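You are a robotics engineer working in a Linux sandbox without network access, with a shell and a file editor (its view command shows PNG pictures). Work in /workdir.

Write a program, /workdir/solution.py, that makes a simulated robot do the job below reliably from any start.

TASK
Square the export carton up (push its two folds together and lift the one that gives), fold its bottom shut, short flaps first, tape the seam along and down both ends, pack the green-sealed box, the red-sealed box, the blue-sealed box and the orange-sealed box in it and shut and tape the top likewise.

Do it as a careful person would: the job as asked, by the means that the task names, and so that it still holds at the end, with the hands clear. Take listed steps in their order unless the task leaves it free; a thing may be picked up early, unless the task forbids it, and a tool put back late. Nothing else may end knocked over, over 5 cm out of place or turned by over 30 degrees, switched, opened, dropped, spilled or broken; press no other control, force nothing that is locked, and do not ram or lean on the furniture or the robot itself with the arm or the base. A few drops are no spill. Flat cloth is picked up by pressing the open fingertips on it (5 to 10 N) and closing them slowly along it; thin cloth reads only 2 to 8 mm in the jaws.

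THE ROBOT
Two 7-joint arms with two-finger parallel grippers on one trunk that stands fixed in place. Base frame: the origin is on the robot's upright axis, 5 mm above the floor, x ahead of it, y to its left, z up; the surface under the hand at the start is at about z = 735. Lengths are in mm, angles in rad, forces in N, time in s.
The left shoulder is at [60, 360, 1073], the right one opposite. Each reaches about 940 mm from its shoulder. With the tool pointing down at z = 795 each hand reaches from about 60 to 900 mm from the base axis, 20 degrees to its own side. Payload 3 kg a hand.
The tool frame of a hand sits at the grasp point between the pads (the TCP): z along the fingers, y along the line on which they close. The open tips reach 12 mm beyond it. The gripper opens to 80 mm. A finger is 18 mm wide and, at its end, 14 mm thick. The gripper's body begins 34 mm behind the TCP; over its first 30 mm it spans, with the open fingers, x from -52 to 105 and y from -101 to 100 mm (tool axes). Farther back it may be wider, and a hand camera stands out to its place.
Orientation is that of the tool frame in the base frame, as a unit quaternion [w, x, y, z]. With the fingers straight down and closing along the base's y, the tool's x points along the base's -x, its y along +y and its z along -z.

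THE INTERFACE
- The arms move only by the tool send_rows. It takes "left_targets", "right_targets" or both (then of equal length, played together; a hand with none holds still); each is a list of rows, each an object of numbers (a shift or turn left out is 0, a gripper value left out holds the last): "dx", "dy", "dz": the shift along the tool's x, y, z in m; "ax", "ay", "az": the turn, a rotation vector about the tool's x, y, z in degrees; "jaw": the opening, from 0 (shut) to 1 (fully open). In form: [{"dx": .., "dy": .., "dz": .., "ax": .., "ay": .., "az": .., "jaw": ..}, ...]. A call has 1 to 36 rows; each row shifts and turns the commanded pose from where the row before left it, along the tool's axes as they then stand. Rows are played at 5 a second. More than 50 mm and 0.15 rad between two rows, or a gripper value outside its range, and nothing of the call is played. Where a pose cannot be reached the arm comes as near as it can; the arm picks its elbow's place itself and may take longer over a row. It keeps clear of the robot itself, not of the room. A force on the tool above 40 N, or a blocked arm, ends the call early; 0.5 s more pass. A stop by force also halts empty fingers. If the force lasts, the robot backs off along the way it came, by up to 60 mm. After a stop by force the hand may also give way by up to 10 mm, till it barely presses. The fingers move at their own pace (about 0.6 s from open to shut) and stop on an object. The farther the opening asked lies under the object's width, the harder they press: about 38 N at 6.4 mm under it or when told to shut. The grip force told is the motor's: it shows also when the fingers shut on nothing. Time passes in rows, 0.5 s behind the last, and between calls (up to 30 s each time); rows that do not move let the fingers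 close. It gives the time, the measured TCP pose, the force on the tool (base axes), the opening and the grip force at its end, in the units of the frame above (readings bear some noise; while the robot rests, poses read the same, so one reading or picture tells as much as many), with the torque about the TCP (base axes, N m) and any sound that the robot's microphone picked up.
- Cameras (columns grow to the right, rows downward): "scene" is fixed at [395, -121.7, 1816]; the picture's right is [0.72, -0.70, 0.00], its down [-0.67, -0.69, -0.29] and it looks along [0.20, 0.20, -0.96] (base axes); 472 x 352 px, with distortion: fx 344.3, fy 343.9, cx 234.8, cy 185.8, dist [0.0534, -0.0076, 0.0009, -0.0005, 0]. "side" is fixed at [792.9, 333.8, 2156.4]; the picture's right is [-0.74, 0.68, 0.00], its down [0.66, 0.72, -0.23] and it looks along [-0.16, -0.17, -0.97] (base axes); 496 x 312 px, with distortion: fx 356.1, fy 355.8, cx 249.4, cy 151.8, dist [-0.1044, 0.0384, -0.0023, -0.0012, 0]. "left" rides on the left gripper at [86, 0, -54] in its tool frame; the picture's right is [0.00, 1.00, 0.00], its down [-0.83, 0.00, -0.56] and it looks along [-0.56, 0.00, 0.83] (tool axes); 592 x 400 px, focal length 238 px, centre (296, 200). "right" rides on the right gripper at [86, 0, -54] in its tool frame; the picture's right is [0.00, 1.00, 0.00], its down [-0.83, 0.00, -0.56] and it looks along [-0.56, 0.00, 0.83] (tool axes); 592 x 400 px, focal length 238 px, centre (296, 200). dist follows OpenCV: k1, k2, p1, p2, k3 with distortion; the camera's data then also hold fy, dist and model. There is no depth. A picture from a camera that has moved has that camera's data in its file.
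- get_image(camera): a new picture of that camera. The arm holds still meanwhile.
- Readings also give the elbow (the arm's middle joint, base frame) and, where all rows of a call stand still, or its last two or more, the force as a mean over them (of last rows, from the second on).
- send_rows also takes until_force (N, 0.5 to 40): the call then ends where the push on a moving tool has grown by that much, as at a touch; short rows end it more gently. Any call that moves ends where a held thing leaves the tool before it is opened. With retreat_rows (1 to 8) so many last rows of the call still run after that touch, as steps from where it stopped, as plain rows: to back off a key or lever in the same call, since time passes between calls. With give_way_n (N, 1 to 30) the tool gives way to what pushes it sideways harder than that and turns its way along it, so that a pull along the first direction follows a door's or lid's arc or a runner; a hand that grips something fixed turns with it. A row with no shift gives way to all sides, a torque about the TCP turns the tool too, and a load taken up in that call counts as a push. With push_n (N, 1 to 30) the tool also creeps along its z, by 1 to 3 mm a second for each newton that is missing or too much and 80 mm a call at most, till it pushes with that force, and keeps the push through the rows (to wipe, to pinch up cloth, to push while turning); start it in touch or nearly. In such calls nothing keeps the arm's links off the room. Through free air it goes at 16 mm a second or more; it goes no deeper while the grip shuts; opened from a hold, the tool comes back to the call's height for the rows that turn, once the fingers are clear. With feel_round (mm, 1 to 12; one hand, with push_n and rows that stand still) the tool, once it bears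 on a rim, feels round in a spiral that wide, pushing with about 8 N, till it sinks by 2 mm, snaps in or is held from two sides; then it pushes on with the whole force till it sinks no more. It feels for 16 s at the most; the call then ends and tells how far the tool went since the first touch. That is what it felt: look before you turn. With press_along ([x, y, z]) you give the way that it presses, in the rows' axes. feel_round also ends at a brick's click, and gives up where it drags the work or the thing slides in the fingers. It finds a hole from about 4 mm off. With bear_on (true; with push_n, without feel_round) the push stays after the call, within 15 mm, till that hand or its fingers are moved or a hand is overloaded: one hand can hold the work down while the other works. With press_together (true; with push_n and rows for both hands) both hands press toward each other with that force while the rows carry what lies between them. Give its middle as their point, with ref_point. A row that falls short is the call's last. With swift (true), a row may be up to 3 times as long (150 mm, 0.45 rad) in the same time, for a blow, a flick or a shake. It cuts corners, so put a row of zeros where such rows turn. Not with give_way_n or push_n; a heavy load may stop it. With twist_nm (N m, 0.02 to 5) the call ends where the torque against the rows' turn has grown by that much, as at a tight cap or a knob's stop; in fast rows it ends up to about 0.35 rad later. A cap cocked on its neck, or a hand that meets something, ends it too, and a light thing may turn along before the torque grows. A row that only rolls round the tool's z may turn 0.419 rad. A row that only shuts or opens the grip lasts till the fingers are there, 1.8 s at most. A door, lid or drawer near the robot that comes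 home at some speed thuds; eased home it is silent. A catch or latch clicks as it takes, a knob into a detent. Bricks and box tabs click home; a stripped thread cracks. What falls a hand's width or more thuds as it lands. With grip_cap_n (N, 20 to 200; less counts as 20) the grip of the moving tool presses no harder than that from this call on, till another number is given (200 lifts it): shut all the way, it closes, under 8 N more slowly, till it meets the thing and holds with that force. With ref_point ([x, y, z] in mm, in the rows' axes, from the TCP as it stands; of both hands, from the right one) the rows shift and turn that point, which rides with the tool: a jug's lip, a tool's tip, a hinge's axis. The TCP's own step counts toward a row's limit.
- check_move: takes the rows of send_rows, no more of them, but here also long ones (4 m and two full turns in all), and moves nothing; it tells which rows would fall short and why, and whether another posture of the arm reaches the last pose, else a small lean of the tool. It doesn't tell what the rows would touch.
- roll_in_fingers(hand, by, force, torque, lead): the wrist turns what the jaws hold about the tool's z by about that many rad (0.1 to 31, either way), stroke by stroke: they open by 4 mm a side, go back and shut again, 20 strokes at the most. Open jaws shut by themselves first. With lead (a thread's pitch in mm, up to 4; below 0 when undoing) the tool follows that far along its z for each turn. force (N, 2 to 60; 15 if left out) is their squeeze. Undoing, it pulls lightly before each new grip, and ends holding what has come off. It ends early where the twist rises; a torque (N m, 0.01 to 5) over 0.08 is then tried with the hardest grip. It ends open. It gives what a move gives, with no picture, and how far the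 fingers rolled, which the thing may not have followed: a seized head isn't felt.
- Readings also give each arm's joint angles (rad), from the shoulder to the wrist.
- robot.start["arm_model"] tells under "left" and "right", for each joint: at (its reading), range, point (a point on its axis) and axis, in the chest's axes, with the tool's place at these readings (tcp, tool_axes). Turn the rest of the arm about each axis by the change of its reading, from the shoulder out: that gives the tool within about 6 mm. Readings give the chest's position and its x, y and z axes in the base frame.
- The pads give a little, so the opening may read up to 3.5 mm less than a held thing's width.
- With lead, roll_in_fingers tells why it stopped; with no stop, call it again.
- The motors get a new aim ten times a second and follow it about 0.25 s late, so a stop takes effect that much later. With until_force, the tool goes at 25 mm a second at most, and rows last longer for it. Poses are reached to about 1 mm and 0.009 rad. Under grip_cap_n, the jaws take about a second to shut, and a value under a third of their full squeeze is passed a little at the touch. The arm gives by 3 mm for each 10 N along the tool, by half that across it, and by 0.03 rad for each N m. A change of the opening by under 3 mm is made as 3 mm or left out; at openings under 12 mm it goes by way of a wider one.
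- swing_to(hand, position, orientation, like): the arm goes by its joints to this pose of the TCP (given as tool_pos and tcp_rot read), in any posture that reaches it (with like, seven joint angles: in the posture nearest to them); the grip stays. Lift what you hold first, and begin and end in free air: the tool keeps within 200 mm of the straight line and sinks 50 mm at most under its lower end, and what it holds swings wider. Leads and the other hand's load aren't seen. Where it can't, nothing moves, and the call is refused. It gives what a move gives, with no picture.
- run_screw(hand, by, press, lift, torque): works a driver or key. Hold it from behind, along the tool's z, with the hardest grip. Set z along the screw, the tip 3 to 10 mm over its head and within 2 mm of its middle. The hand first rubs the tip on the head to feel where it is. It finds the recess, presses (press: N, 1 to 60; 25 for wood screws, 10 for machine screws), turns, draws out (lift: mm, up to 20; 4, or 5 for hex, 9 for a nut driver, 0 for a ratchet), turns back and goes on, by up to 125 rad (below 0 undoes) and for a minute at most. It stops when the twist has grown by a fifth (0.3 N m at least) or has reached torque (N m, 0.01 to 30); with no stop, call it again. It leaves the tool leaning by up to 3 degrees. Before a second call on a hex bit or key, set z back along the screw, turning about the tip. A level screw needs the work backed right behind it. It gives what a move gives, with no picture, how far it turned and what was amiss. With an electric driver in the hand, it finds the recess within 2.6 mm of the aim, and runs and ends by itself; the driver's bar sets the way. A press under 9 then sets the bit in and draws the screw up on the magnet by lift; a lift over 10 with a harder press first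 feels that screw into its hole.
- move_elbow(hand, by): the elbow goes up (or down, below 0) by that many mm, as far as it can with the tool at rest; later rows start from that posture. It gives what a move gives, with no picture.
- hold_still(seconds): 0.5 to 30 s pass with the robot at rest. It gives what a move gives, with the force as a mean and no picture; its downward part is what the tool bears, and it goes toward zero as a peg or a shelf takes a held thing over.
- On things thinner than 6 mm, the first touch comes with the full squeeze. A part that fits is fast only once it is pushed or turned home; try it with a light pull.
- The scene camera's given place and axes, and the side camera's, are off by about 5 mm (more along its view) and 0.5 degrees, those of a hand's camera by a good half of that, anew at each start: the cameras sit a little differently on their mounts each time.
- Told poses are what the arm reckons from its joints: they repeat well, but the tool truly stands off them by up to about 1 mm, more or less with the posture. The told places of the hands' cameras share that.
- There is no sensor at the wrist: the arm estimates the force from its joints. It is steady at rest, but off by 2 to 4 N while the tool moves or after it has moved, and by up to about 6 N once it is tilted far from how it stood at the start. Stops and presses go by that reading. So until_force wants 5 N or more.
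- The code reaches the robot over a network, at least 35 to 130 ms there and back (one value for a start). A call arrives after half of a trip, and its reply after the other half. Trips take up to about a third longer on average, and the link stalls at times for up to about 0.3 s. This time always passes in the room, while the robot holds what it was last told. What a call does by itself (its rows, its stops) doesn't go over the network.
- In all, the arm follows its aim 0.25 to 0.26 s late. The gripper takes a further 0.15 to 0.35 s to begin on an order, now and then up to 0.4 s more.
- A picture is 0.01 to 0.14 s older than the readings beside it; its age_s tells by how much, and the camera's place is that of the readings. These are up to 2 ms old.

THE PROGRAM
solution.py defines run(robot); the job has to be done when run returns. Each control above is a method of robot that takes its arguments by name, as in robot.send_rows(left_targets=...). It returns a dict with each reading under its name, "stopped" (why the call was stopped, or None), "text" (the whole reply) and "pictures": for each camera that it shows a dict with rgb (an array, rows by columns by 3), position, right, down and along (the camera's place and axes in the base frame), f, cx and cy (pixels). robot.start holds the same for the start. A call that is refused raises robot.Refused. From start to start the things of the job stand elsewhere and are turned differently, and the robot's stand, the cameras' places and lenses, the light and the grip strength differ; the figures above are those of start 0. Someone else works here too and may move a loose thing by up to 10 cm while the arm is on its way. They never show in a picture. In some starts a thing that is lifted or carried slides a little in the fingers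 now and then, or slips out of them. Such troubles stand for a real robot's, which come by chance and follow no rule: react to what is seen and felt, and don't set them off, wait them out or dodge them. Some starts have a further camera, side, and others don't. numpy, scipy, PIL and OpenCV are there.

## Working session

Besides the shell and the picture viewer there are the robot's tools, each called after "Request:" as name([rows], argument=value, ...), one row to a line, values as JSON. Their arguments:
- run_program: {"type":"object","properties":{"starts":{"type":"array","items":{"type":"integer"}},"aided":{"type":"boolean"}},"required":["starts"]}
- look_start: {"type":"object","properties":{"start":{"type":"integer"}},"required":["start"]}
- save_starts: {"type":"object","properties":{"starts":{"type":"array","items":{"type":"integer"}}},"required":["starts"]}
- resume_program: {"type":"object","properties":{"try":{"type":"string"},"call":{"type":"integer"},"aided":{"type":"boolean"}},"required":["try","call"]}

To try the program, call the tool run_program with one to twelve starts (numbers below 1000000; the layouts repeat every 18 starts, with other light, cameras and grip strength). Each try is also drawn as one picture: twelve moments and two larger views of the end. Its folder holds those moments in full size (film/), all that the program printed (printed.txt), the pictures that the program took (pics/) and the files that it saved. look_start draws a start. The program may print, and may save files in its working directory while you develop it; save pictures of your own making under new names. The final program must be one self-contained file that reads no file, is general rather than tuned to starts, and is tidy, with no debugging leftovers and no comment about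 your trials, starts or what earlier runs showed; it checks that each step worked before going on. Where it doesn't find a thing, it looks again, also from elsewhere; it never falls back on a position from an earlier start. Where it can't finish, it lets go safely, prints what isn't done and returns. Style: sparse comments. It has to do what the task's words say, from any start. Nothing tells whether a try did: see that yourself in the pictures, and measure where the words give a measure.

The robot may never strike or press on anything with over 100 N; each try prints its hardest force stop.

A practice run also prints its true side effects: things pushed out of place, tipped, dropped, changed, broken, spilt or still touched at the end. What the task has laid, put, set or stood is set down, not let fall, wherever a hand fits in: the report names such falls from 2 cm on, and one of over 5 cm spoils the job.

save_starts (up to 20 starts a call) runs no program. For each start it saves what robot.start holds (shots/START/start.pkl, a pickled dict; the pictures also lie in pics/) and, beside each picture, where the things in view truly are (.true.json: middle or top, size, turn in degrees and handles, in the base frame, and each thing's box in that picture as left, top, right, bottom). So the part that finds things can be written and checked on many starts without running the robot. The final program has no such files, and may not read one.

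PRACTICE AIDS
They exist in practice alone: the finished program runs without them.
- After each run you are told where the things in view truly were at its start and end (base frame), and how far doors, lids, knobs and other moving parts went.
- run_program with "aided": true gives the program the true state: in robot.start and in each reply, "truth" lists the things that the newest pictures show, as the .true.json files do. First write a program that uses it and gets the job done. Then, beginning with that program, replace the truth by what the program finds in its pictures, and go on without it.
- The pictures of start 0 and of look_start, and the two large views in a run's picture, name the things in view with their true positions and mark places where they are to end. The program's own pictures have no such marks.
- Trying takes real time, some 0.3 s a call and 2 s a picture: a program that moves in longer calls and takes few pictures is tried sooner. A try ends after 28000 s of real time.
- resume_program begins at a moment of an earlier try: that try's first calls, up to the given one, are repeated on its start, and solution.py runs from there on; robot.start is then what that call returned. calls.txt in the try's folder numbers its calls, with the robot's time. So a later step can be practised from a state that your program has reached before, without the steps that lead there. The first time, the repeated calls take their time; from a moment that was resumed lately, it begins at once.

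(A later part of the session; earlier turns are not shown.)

Request:
run_program(starts=[8,11,13,14,15,16,17], aided=true)

```text
start 8: the program ran to its end; ended at 996 s after 488 calls; force stops 0; side effects: none; picture: runs/090_start8/film.png
truly, at the start (base frame, mm): green-sealed box middle [700.0, -84.0, 812.0], turned 167.0 degrees; export carton inside top [590.0, 284.0, 823.0], turned -116.0 degrees; red-sealed box middle [684.0, -140.0, 812.0], turned 167.0 degrees; blue-sealed box middle [673.0, -197.0, 812.0], turned 167.0 degrees; orange-sealed box middle [658.0, -253.0, 812.0], turned 167.0 degrees; export carton left bottom flap middle [567.0, 328.0, 753.0], turned to 0.0 degrees (shut 90.0, open 0.0); ribbed foam stand middle [680.0, -169.0, 762.0], turned 167.0 degrees; export carton front bottom flap middle [550.0, 303.0, 747.0], turned to 0.0 degrees (shut 90.0, open 0.0); export carton left wall middle [666.0, 281.0, 753.0], turned to 2.0 degrees (shut 90.0, open 0.0); export carton back bottom flap middle [485.0, 168.0, 756.0], turned to 0.0 degrees (shut 90.0, open 0.0); export carton back wall middle [588.0, 118.0, 756.0], turned to 178.0 degrees (shut 90.0, open 0.0); export carton right bottom flap middle [476.0, 139.0, 749.0], turned to -0.0 degrees (shut 90.0, open 0.0); export carton right wall middle [575.0, 91.0, 749.0], turned to 2.0 degrees (shut 90.0, open 0.0); export carton left top flap middle [765.0, 233.0, 753.0], turned to 0.0 degrees (shut 90.0, open 0.0); export carton front top flap middle [755.0, 204.0, 747.0], turned to 0.0 degrees (shut 90.0, open 0.0); export carton back top flap middle [690.0, 69.0, 756.0], turned to 0.0 degrees (shut 90.0, open 0.0)
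truly, at the end (base frame, mm): export carton middle [447.0, -3.0, 822.0], turned 159.0 degrees; green-sealed box middle [500.0, 122.0, 815.0], turned 159.0 degrees; export carton inside top [474.0, 69.0, 753.0], turned 159.0 degrees; red-sealed box middle [490.0, 99.0, 815.0], turned 159.0 degrees; blue-sealed box middle [480.0, 76.0, 815.0], turned 159.0 degrees; orange-sealed box middle [464.0, 32.0, 815.0], turned 159.0 degrees; export carton front top flap middle [461.0, 33.0, 898.0], turned to 90.2 degrees (shut 90.0, open 0.0); export carton back top flap middle [487.0, 106.0, 898.0], turned to 90.2 degrees (shut 90.0, open 0.0); export carton left top flap middle [538.0, 45.0, 894.0], turned to 89.9 degrees (shut 90.0, open 0.0); export carton right top flap middle [410.0, 94.0, 894.0], turned to 89.9 degrees (shut 90.0, open 0.0); export carton back wall middle [500.0, 142.0, 822.0], turned to 90.7 degrees (shut 90.0, open 0.0); export carton right wall middle [374.0, 107.0, 822.0], turned to 89.3 degrees (shut 90.0, open 0.0); export carton left wall middle [574.0, 32.0, 822.0], turned to 89.3 degrees (shut 90.0, open 0.0); export carton front bottom flap middle [461.0, 33.0, 747.0], turned to 90.0 degrees (shut 90.0, open 0.0); export carton back bottom flap middle [487.0, 106.0, 747.0], turned to 90.0 degrees (shut 90.0, open 0.0); export carton left bottom flap middle [538.0, 45.0, 750.0], turned to 89.7 degrees (shut 90.0, open 0.0)
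truly, parts that move: export carton left bottom flap turns from 90 (shut) to 0 (open) degrees: 0 at the start, 0 to 141.4 on the way, 89.7 at the end; export carton front bottom flap turns from 90 (shut) to 0 (open) degrees: 0 at the start, -90.6 to 90.3 on the way, 90 at the end; export carton left wall turns from 90 (shut) to 0 (open) degrees: 2 at the start, 2 to 135 on the way, 89.3 at the end; export carton back bottom flap turns from 90 (shut) to 0 (open) degrees: 0 at the start, -90.4 to 90.3 on the way, 90 at the end; export carton back wall turns from 90 (shut) to 0 (open) degrees: 178 at the start, 45 to 178 on the way, 90.7 at the end; export carton right bottom flap turns from 90 (shut) to 0 (open) degrees: -0 at the start, -0.1 to 141.1 on the way, 89.7 at the end; export carton right wall turns from 90 (shut) to 0 (open) degrees: 2 at the start, 2 to 135 on the way, 89.3 at the end; export carton left top flap turns from 90 (shut) to 0 (open) degrees: 0 at the start, 0 to 94.5 on the way, 89.9 at the end

start 11: the program ran to its end; ended at 1235 s after 621 calls; force stops 0; side effects: none; picture: runs/090_start11/film.png
truly, at the start (base frame, mm): green-sealed box middle [574.0, -50.0, 807.0], turned -149.0 degrees; export carton inside top [523.0, 294.0, 818.0], turned -87.0 degrees; red-sealed box middle [602.0, -100.0, 807.0], turned -149.0 degrees; blue-sealed box middle [634.0, -149.0, 807.0], turned -149.0 degrees; orange-sealed box middle [662.0, -200.0, 807.0], turned -149.0 degrees; ribbed foam stand middle [619.0, -124.0, 757.0], turned -149.0 degrees; export carton left wall middle [591.0, 327.0, 748.0], turned to 2.0 degrees (shut 90.0, open 0.0); export carton left bottom flap middle [481.0, 322.0, 748.0], turned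 to 0.0 degrees (shut 90.0, open 0.0); export carton front bottom flap middle [479.0, 291.0, 742.0], turned to 0.0 degrees (shut 90.0, open 0.0); export carton left top flap middle [701.0, 332.0, 748.0], turned to 0.0 degrees (shut 90.0, open 0.0); export carton back wall middle [600.0, 147.0, 751.0], turned to 178.0 degrees (shut 90.0, open 0.0); export carton back bottom flap middle [486.0, 142.0, 751.0], turned to 0.0 degrees (shut 90.0, open 0.0); export carton front top flap middle [706.0, 302.0, 742.0], turned to 0.0 degrees (shut 90.0, open 0.0); export carton right wall middle [601.0, 117.0, 744.0], turned to 2.0 degrees (shut 90.0, open 0.0); export carton right bottom flap middle [491.0, 112.0, 744.0], turned to -0.0 degrees (shut 90.0, open 0.0); export carton back top flap middle [714.0, 153.0, 751.0], turned to 0.0 degrees (shut 90.0, open 0.0)
truly, at the end (base frame, mm): export carton middle [474.0, 104.0, 817.0], turned 164.0 degrees; green-sealed box middle [516.0, 226.0, 810.0], turned -17.0 degrees; export carton inside top [495.0, 178.0, 748.0], turned 164.0 degrees; red-sealed box middle [507.0, 202.0, 810.0], turned -17.0 degrees; blue-sealed box middle [500.0, 178.0, 810.0], turned -17.0 degrees; orange-sealed box middle [485.0, 136.0, 810.0], turned -17.0 degrees; export carton front top flap middle [485.0, 141.0, 893.0], turned to 90.3 degrees (shut 90.0, open 0.0); export carton left top flap middle [559.0, 159.0, 889.0], turned to 89.9 degrees (shut 90.0, open 0.0); export carton right top flap middle [427.0, 199.0, 889.0], turned to 89.9 degrees (shut 90.0, open 0.0); export carton back top flap middle [502.0, 217.0, 893.0], turned to 90.2 degrees (shut 90.0, open 0.0); red tape gun middle [631.0, 451.0, 786.0], turned 13.0 degrees; export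 carton left wall middle [596.0, 150.0, 817.0], turned to 88.3 degrees (shut 90.0, open 0.0); export carton right wall middle [390.0, 208.0, 817.0], turned to 88.3 degrees (shut 90.0, open 0.0); export carton back wall middle [512.0, 253.0, 817.0], turned to 91.7 degrees (shut 90.0, open 0.0); export carton front bottom flap middle [485.0, 141.0, 742.0], turned to 90.0 degrees (shut 90.0, open 0.0); export carton left bottom flap middle [559.0, 159.0, 745.0], turned to 89.7 degrees (shut 90.0, open 0.0)
truly, parts that move: export carton left wall turns from 90 (shut) to 0 (open) degrees: 2 at the start, 2 to 135 on the way, 88.3 at the end; export carton left bottom flap turns from 90 (shut) to 0 (open) degrees: 0 at the start, 0 to 146.4 on the way, 89.7 at the end; export carton front bottom flap turns from 90 (shut) to 0 (open) degrees: 0 at the start, -91.3 to 90.3 on the way, 90 at the end; export carton left top flap turns from 90 (shut) to 0 (open) degrees: 0 at the start, 0 to 95.7 on the way, 89.9 at the end; export carton back wall turns from 90 (shut) to 0 (open) degrees: 178 at the start, 45 to 178 on the way, 91.7 at the end; export carton back bottom flap turns from 90 (shut) to 0 (open) degrees: 0 at the start, -92 to 90.3 on the way, 90 at the end; export carton front top flap turns from 90 (shut) to 0 (open) degrees: 0 at the start, -91.3 to 90.3 on the way, 90.3 at the end; export carton right wall turns from 90 (shut) to 0 (open) degrees: 2 at the start, 2 to 135 on the way, 88.3 at the end

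start 13: the program did not end by itself; ended at 22823 s after 28339 calls; force stops 1, the hardest at 40 N; side effects: ship right is still touched; ship back is still touched; picture: runs/090_start13/film.png
truly, at the start (base frame, mm): green-sealed box middle [616.0, -224.0, 800.0], turned 15.0 degrees; export carton inside top [741.0, 217.0, 811.0], turned 178.0 degrees; red-sealed box middle [603.0, -168.0, 800.0], turned 15.0 degrees; blue-sealed box middle [586.0, -112.0, 800.0], turned 15.0 degrees; orange-sealed box middle [573.0, -56.0, 800.0], turned 15.0 degrees; export carton back bottom flap middle [593.0, 266.0, 744.0], turned to 0.0 degrees (shut 90.0, open 0.0); export carton back wall middle [589.0, 152.0, 744.0], turned to 178.0 degrees (shut 90.0, open 0.0); export carton front bottom flap middle [743.0, 261.0, 735.0], turned to 0.0 degrees (shut 90.0, open 0.0); export carton left bottom flap middle [773.0, 256.0, 741.0], turned to 0.0 degrees (shut 90.0, open 0.0); export carton back top flap middle [586.0, 38.0, 744.0], turned to 0.0 degrees (shut 90.0, open 0.0); ribbed foam stand middle [594.0, -140.0, 750.0], turned 15.0 degrees; export carton left wall middle [769.0, 146.0, 741.0], turned to 2.0 degrees (shut 90.0, open 0.0); red tape gun middle [791.0, 467.0, 762.0], turned 18.0 degrees; export carton front top flap middle [736.0, 34.0, 735.0], turned to 0.0 degrees (shut 90.0, open 0.0); export carton left top flap middle [766.0, 37.0, 741.0], turned to 0.0 degrees (shut 90.0, open 0.0)
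truly, at the end (base frame, mm): export carton middle [406.0, 131.0, 900.0], turned 156.0 degrees; green-sealed box middle [616.0, -224.0, 800.0], turned 15.0 degrees; export carton inside top [433.0, 231.0, 899.0], turned 156.0 degrees; red-sealed box middle [603.0, -168.0, 800.0], turned 15.0 degrees; blue-sealed box middle [586.0, -112.0, 800.0], turned 15.0 degrees; orange-sealed box middle [573.0, -56.0, 800.0], turned 15.0 degrees; export carton right wall middle [397.0, 137.0, 1080.0], turned to 2.0 degrees (shut 90.0, open 0.0); export carton back wall middle [405.0, 140.0, 1050.0], turned to 178.0 degrees (shut 90.0, open 0.0); export carton right top flap middle [456.0, 44.0, 1085.0], turned to -0.0 degrees (shut 90.0, open 0.0); export carton back top flap middle [465.0, 44.0, 1056.0], turned to 0.0 degrees (shut 90.0, open 0.0); export carton right bottom flap middle [339.0, 230.0, 1073.0], turned to -0.0 degrees (shut 90.0, open 0.0); export carton back bottom flap middle [344.0, 236.0, 1043.0], turned to 0.0 degrees (shut 90.0, open 0.0); export carton front top flap middle [466.0, 35.0, 906.0], turned to -0.0 degrees (shut 90.0, open 0.0); export carton left wall middle [413.0, 134.0, 870.0], turned to 2.0 degrees (shut 90.0, open 0.0); export carton front bottom flap middle [345.0, 227.0, 893.0], turned to -0.0 degrees (shut 90.0, open 0.0); export carton left top flap middle [472.0, 41.0, 876.0], turned to 0.0 degrees (shut 90.0, open 0.0)
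truly, parts that move: export carton back bottom flap turns from 90 (shut) to 0 (open) degrees: 0 at the start, 0 to 0 on the way, 0 at the end; export carton back wall turns from 90 (shut) to 0 (open) degrees: 178 at the start, 116.4 to 178 on the way, 178 at the end; export carton front bottom flap turns from 90 (shut) to 0 (open) degrees: 0 at the start, 0 to 0.6 on the way, -0 at the end; export carton left bottom flap turns from 90 (shut) to 0 (open) degrees: 0 at the start, 0 to 0.4 on the way, 0 at the end; export carton back top flap turns from 90 (shut) to 0 (open) degrees: 0 at the start, 0 to 0 on the way, 0 at the end; export carton left wall turns from 90 (shut) to 0 (open) degrees: 2 at the start, 2 to 63.6 on the way, 2 at the end; export carton front top flap turns from 90 (shut) to 0 (open) degrees: 0 at the start, 0 to 0.7 on the way, -0 at the end; export carton left top flap turns from 90 (shut) to 0 (open) degrees: 0 at the start, 0 to 0.4 on the way, 0 at the end

start 14: the program ran to its end; ended at 1035 s after 501 calls; force stops 0; side effects: none; picture: runs/090_start14/film.png
truly, at the start (base frame, mm): green-sealed box middle [693.0, -316.0, 803.0], turned -9.0 degrees; export carton inside top [608.0, 159.0, 815.0], turned -160.0 degrees; red-sealed box middle [705.0, -259.0, 803.0], turned -9.0 degrees; blue-sealed box middle [713.0, -201.0, 803.0], turned -9.0 degrees; orange-sealed box middle [724.0, -144.0, 803.0], turned -9.0 degrees; ribbed foam stand middle [708.0, -230.0, 753.0], turned -9.0 degrees; export carton left bottom flap middle [623.0, 207.0, 744.0], turned to 0.0 degrees (shut 90.0, open 0.0); export carton left wall middle [660.0, 104.0, 744.0], turned to 2.0 degrees (shut 90.0, open 0.0);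 export carton front bottom flap middle [593.0, 201.0, 738.0], turned to 0.0 degrees (shut 90.0, open 0.0); export carton left top flap middle [696.0, 0.0, 744.0], turned to 0.0 degrees (shut 90.0, open 0.0); export carton back top flap middle [528.0, -64.0, 747.0], turned to 0.0 degrees (shut 90.0, open 0.0); export carton front top flap middle [669.0, -14.0, 738.0], turned to 0.0 degrees (shut 90.0, open 0.0); export carton back bottom flap middle [452.0, 151.0, 747.0], turned to 0.0 degrees (shut 90.0, open 0.0); export carton right top flap middle [498.0, -70.0, 740.0], turned to -0.0 degrees (shut 90.0, open 0.0); export carton back wall middle [490.0, 43.0, 747.0], turned to 178.0 degrees (shut 90.0, open 0.0); carton leaflet middle [976.0, 183.0, 869.0], turned -88.0 degrees
truly, at the end (base frame, mm): export carton middle [408.0, -42.0, 813.0], turned 153.0 degrees; green-sealed box middle [471.0, 78.0, 807.0], turned -27.0 degrees; export carton inside top [442.0, 27.0, 744.0], turned 153.0 degrees; red-sealed box middle [462.0, 55.0, 807.0], turned -27.0 degrees; blue-sealed box middle [451.0, 33.0, 807.0], turned -27.0 degrees; orange-sealed box middle [429.0, -7.0, 807.0], turned -27.0 degrees; export carton front top flap middle [425.0, -8.0, 889.0], turned to 90.3 degrees (shut 90.0, open 0.0); export carton back top flap middle [457.0, 62.0, 889.0], turned to 90.2 degrees (shut 90.0, open 0.0); export carton left top flap middle [502.0, -4.0, 885.0], turned to 90.0 degrees (shut 90.0, open 0.0); export carton right top flap middle [380.0, 59.0, 885.0], turned to 90.0 degrees (shut 90.0, open 0.0); export carton back wall middle [474.0, 97.0, 813.0], turned to 91.1 degrees (shut 90.0, open 0.0); export carton right wall middle [346.0, 75.0, 813.0],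 turned to 88.9 degrees (shut 90.0, open 0.0); export carton left wall middle [537.0, -21.0, 813.0], turned to 88.9 degrees (shut 90.0, open 0.0); export carton back bottom flap middle [457.0, 62.0, 738.0], turned to 90.0 degrees (shut 90.0, open 0.0); export carton left bottom flap middle [502.0, -4.0, 742.0], turned to 89.7 degrees (shut 90.0, open 0.0); export carton right bottom flap middle [380.0, 59.0, 742.0], turned to 89.7 degrees (shut 90.0, open 0.0)
truly, parts that move: export carton left bottom flap turns from 90 (shut) to 0 (open) degrees: 0 at the start, 0 to 141.1 on the way, 89.7 at the end; export carton left wall turns from 90 (shut) to 0 (open) degrees: 2 at the start, 2 to 135 on the way, 88.9 at the end; export carton front bottom flap turns from 90 (shut) to 0 (open) degrees: 0 at the start, -91.3 to 90.3 on the way, 90 at the end; export carton left top flap turns from 90 (shut) to 0 (open) degrees: 0 at the start, 0 to 95.2 on the way, 90 at the end; export carton back top flap turns from 90 (shut) to 0 (open) degrees: 0 at the start, -91.9 to 90.3 on the way, 90.2 at the end; export carton front top flap turns from 90 (shut) to 0 (open) degrees: 0 at the start, -91.4 to 90.3 on the way, 90.3 at the end; export carton back bottom flap turns from 90 (shut) to 0 (open) degrees: 0 at the start, -91.6 to 90.3 on the way, 90 at the end; export carton right top flap turns from 90 (shut) to 0 (open) degrees: -0 at the start, -0.1 to 96 on the way, 90 at the end

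start 15: the program ran to its end; ended at 970 s after 471 calls; force stops 0; side effects: none; picture: runs/090_start15/film.png
truly, at the start (base frame, mm): green-sealed box middle [566.0, -152.0, 817.0], turned 180.0 degrees; export carton inside top [643.0, 259.0, 828.0], turned -138.0 degrees; red-sealed box middle [563.0, -210.0, 817.0], turned 180.0 degrees; blue-sealed box middle [565.0, -268.0, 817.0], turned 180.0 degrees; orange-sealed box middle [562.0, -326.0, 817.0], turned 180.0 degrees; ribbed foam stand middle [565.0, -239.0, 766.0], turned 180.0 degrees; export carton left bottom flap middle [639.0, 310.0, 758.0], turned to 0.0 degrees (shut 90.0, open 0.0); export carton front bottom flap middle [614.0, 292.0, 751.0], turned to 0.0 degrees (shut 90.0, open 0.0); export carton left wall middle [712.0, 228.0, 758.0], turned to 2.0 degrees (shut 90.0, open 0.0); export carton back bottom flap middle [502.0, 192.0, 760.0], turned to 0.0 degrees (shut 90.0, open 0.0); export carton back wall middle [579.0, 107.0, 760.0], turned to 178.0 degrees (shut 90.0, open 0.0); red tape gun middle [762.0, 443.0, 778.0], turned 3.0 degrees; export carton left top flap middle [786.0, 146.0, 758.0], turned to 0.0 degrees (shut 90.0, open 0.0)
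truly, at the end (base frame, mm): export carton middle [413.0, -16.0, 827.0], turned 152.0 degrees; green-sealed box middle [478.0, 103.0, 820.0], turned -27.0 degrees; export carton inside top [448.0, 52.0, 757.0], turned 152.0 degrees; red-sealed box middle [467.0, 80.0, 820.0], turned -27.0 degrees; blue-sealed box middle [454.0, 59.0, 820.0], turned -27.0 degrees; orange-sealed box middle [433.0, 20.0, 820.0], turned -28.0 degrees; export carton front top flap middle [430.0, 18.0, 902.0], turned to 90.2 degrees (shut 90.0, open 0.0); export carton back top flap middle [464.0, 88.0, 902.0], turned to 90.2 degrees (shut 90.0, open 0.0); export carton left top flap middle [508.0, 21.0, 899.0], turned to 89.9 degrees (shut 90.0, open 0.0); export carton right top flap middle [387.0, 86.0, 899.0], turned to 89.9 degrees (shut 90.0, open 0.0); export carton back wall middle [482.0, 122.0, 827.0], turned to 91.1 degrees (shut 90.0, open 0.0); export carton right wall middle [353.0, 103.0, 827.0], turned to 88.9 degrees (shut 90.0, open 0.0); export carton left wall middle [542.0, 4.0, 827.0], turned to 88.9 degrees (shut 90.0, open 0.0); export carton front bottom flap middle [430.0, 18.0, 751.0], turned to 90.0 degrees (shut 90.0, open 0.0); export carton back bottom flap middle [464.0, 88.0, 751.0], turned to 90.0 degrees (shut 90.0, open 0.0); export carton left bottom flap middle [508.0, 21.0, 755.0], turned to 89.7 degrees (shut 90.0, open 0.0)
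truly, parts that move: export carton left bottom flap turns from 90 (shut) to 0 (open) degrees: 0 at the start, 0 to 141.4 on the way, 89.7 at the end; export carton front bottom flap turns from 90 (shut) to 0 (open) degrees: 0 at the start, -90.5 to 90.3 on the way, 90 at the end; export carton left wall turns from 90 (shut) to 0 (open) degrees: 2 at the start, 2 to 135 on the way, 88.9 at the end; export carton back bottom flap turns from 90 (shut) to 0 (open) degrees: 0 at the start, -91.7 to 90.3 on the way, 90 at the end; export carton back wall turns from 90 (shut) to 0 (open) degrees: 178 at the start, 45 to 178 on the way, 91.1 at the end; export carton left top flap turns from 90 (shut) to 0 (open) degrees: 0 at the start, 0 to 94.6 on the way, 89.9 at the end; export carton right wall turns from 90 (shut) to 0 (open) degrees: 2 at the start, 2 to 89.1 on the way, 88.9 at the end; export carton right top flap turns from 90 (shut) to 0 (open) degrees: -0 at the start, -0 to 95 on the way, 89.9 at the end

start 16: the program ran to its end; ended at 991 s after 488 calls; force stops 0; side effects: none; picture: runs/090_start16/film.png
truly, at the start (base frame, mm): green-sealed box middle [571.0, -214.0, 809.0], turned -71.0 degrees; export carton inside top [631.0, 266.0, 821.0], turned -118.0 degrees; red-sealed box middle [626.0, -197.0, 809.0], turned -71.0 degrees; blue-sealed box middle [681.0, -177.0, 809.0], turned -71.0 degrees; orange-sealed box middle [736.0, -160.0, 809.0], turned -71.0 degrees; ribbed foam stand middle [653.0, -186.0, 759.0], turned -71.0 degrees; export carton left bottom flap middle [610.0, 312.0, 750.0], turned to 0.0 degrees (shut 90.0, open 0.0); export carton back bottom flap middle [521.0, 155.0, 753.0], turned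 to 0.0 degrees (shut 90.0, open 0.0); export carton front bottom flap middle [592.0, 287.0, 744.0], turned to 0.0 degrees (shut 90.0, open 0.0); export carton back wall middle [621.0, 101.0, 753.0], turned to 178.0 degrees (shut 90.0, open 0.0); export carton left wall middle [707.0, 260.0, 750.0], turned to 2.0 degrees (shut 90.0, open 0.0); export carton right bottom flap middle [510.0, 127.0, 747.0], turned to -0.0 degrees (shut 90.0, open 0.0); export carton right wall middle [607.0, 75.0, 747.0], turned to 2.0 degrees (shut 90.0, open 0.0); export carton left top flap middle [803.0, 208.0, 750.0], turned to 0.0 degrees (shut 90.0, open 0.0); export carton back top flap middle [721.0, 47.0, 753.0], turned to 0.0 degrees (shut 90.0, open 0.0); export carton front top flap middle [793.0, 179.0, 744.0], turned to 0.0 degrees (shut 90.0, open 0.0)
truly, at the end (base frame, mm): export carton middle [412.0, -40.0, 820.0], turned 152.0 degrees; green-sealed box middle [477.0, 78.0, 813.0], turned -28.0 degrees; red-sealed box middle [465.0, 56.0, 813.0], turned -28.0 degrees; blue-sealed box middle [453.0, 33.0, 813.0], turned -28.0 degrees; orange-sealed box middle [431.0, -7.0, 813.0], turned -28.0 degrees; export carton front top flap middle [430.0, -6.0, 895.0], turned to 90.3 degrees (shut 90.0, open 0.0); export carton back top flap middle [464.0, 63.0, 895.0], turned to 90.2 degrees (shut 90.0, open 0.0); export carton left top flap middle [508.0, -4.0, 891.0], turned to 90.0 degrees (shut 90.0, open 0.0); export carton right top flap middle [387.0, 61.0, 891.0], turned to 90.0 degrees (shut 90.0, open 0.0); export carton back wall middle [482.0, 97.0, 820.0], turned to 90.9 degrees (shut 90.0, open 0.0); export carton left wall middle [542.0, -21.0, 820.0], turned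 to 89.1 degrees (shut 90.0, open 0.0); export carton right wall middle [353.0, 78.0, 820.0], turned to 89.1 degrees (shut 90.0, open 0.0); export carton front bottom flap middle [430.0, -6.0, 744.0], turned to 90.0 degrees (shut 90.0, open 0.0); export carton back bottom flap middle [464.0, 63.0, 744.0], turned to 90.0 degrees (shut 90.0, open 0.0); export carton left bottom flap middle [508.0, -4.0, 748.0], turned to 89.7 degrees (shut 90.0, open 0.0); ribbed foam stand middle [653.0, -186.0, 759.0], turned -71.0 degrees
truly, parts that move: export carton left bottom flap turns from 90 (shut) to 0 (open) degrees: 0 at the start, 0 to 140.2 on the way, 89.7 at the end; export carton back bottom flap turns from 90 (shut) to 0 (open) degrees: 0 at the start, -91.6 to 90.3 on the way, 90 at the end; export carton front bottom flap turns from 90 (shut) to 0 (open) degrees: 0 at the start, -91.4 to 90.4 on the way, 90 at the end; export carton back wall turns from 90 (shut) to 0 (open) degrees: 178 at the start, 45 to 178 on the way, 90.9 at the end; export carton left wall turns from 90 (shut) to 0 (open) degrees: 2 at the start, 2 to 135 on the way, 89.1 at the end; export carton right bottom flap turns from 90 (shut) to 0 (open) degrees: -0 at the start, -0 to 143.6 on the way, 89.9 at the end; export carton right wall turns from 90 (shut) to 0 (open) degrees: 2 at the start, 2 to 89.3 on the way, 89.1 at the end; export carton left top flap turns from 90 (shut) to 0 (open) degrees: 0 at the start, 0 to 95 on the way, 90 at the end

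start 17: the program ran to its end; ended at 1031 s after 504 calls; force stops 0; side effects: none; picture: runs/090_start17/film.png
truly, at the start (base frame, mm): green-sealed box middle [570.0, -189.0, 799.0], turned -175.0 degrees; export carton inside top [580.0, 155.0, 810.0], turned -153.0 degrees; red-sealed box middle [573.0, -247.0, 799.0], turned -175.0 degrees; blue-sealed box middle [580.0, -305.0, 799.0], turned -175.0 degrees; orange-sealed box middle [583.0, -363.0, 799.0], turned -175.0 degrees; ribbed foam stand middle [577.0, -276.0, 749.0], turned -175.0 degrees; export carton left bottom flap middle [588.0, 205.0, 740.0], turned to 0.0 degrees (shut 90.0, open 0.0); export carton front bottom flap middle [560.0, 195.0, 734.0], turned to 0.0 degrees (shut 90.0, open 0.0); export carton left wall middle [639.0, 107.0, 740.0], turned to 2.0 degrees (shut 90.0, open 0.0); export carton right top flap middle [502.0, -87.0, 736.0], turned to -0.0 degrees (shut 90.0, open 0.0); export carton back top flap middle [530.0, -76.0, 743.0], turned to 0.0 degrees (shut 90.0, open 0.0); export carton back bottom flap middle [426.0, 126.0, 743.0], turned to 0.0 degrees (shut 90.0, open 0.0); export carton back wall middle [478.0, 25.0, 743.0], turned to 178.0 degrees (shut 90.0, open 0.0); export carton left top flap middle [689.0, 9.0, 740.0], turned to 0.0 degrees (shut 90.0, open 0.0); export carton front top flap middle [664.0, -8.0, 734.0], turned to 0.0 degrees (shut 90.0, open 0.0); export carton right wall middle [451.0, 11.0, 736.0], turned to 2.0 degrees (shut 90.0, open 0.0)
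truly, at the end (base frame, mm): export carton middle [425.0, -19.0, 809.0], turned 153.0 degrees; green-sealed box middle [490.0, 100.0, 802.0], turned -28.0 degrees; export carton inside top [461.0, 49.0, 740.0], turned 153.0 degrees; red-sealed box middle [477.0, 78.0, 802.0], turned -28.0 degrees; blue-sealed box middle [466.0, 56.0, 802.0], turned -28.0 degrees; orange-sealed box middle [445.0, 16.0, 802.0], turned -28.0 degrees; export carton front top flap middle [443.0, 14.0, 885.0], turned to 90.3 degrees (shut 90.0, open 0.0); export carton back top flap middle [476.0, 84.0, 885.0], turned to 90.2 degrees (shut 90.0, open 0.0); export carton left top flap middle [520.0, 17.0, 881.0], turned to 90.0 degrees (shut 90.0, open 0.0); export carton right top flap middle [399.0, 82.0, 881.0], turned to 90.0 degrees (shut 90.0, open 0.0); export carton back wall middle [494.0, 118.0, 809.0], turned to 91.2 degrees (shut 90.0, open 0.0); export carton right wall middle [365.0, 99.0, 809.0], turned to 88.8 degrees (shut 90.0, open 0.0); export carton left wall middle [554.0, 0.0, 809.0], turned to 88.8 degrees (shut 90.0, open 0.0); export carton front bottom flap middle [443.0, 14.0, 734.0], turned to 90.0 degrees (shut 90.0, open 0.0); export carton back bottom flap middle [476.0, 84.0, 734.0], turned to 90.0 degrees (shut 90.0, open 0.0); export carton left bottom flap middle [520.0, 17.0, 737.0], turned to 89.7 degrees (shut 90.0, open 0.0)
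truly, parts that move: export carton left bottom flap turns from 90 (shut) to 0 (open) degrees: 0 at the start, 0 to 141.6 on the way, 89.7 at the end; export carton front bottom flap turns from 90 (shut) to 0 (open) degrees: 0 at the start, -91.5 to 90.3 on the way, 90 at the end; export carton left wall turns from 90 (shut) to 0 (open) degrees: 2 at the start, 2 to 135 on the way, 88.8 at the end; export carton right top flap turns from 90 (shut) to 0 (open) degrees: -0 at the start, -0.1 to 95.5 on the way, 90 at the end; export carton back top flap turns from 90 (shut) to 0 (open) degrees: 0 at the start, -91.3 to 90.3 on the way, 90.2 at the end; export carton back bottom flap turns from 90 (shut) to 0 (open) degrees: 0 at the start, -91.3 to 90.3 on the way, 90 at the end; export carton back wall turns from 90 (shut) to 0 (open) degrees: 178 at the start, 45 to 178 on the way, 91.2 at the end; export carton left top flap turns from 90 (shut) to 0 (open) degrees: 0 at the start, 0 to 95 on the way, 90 at the end
```

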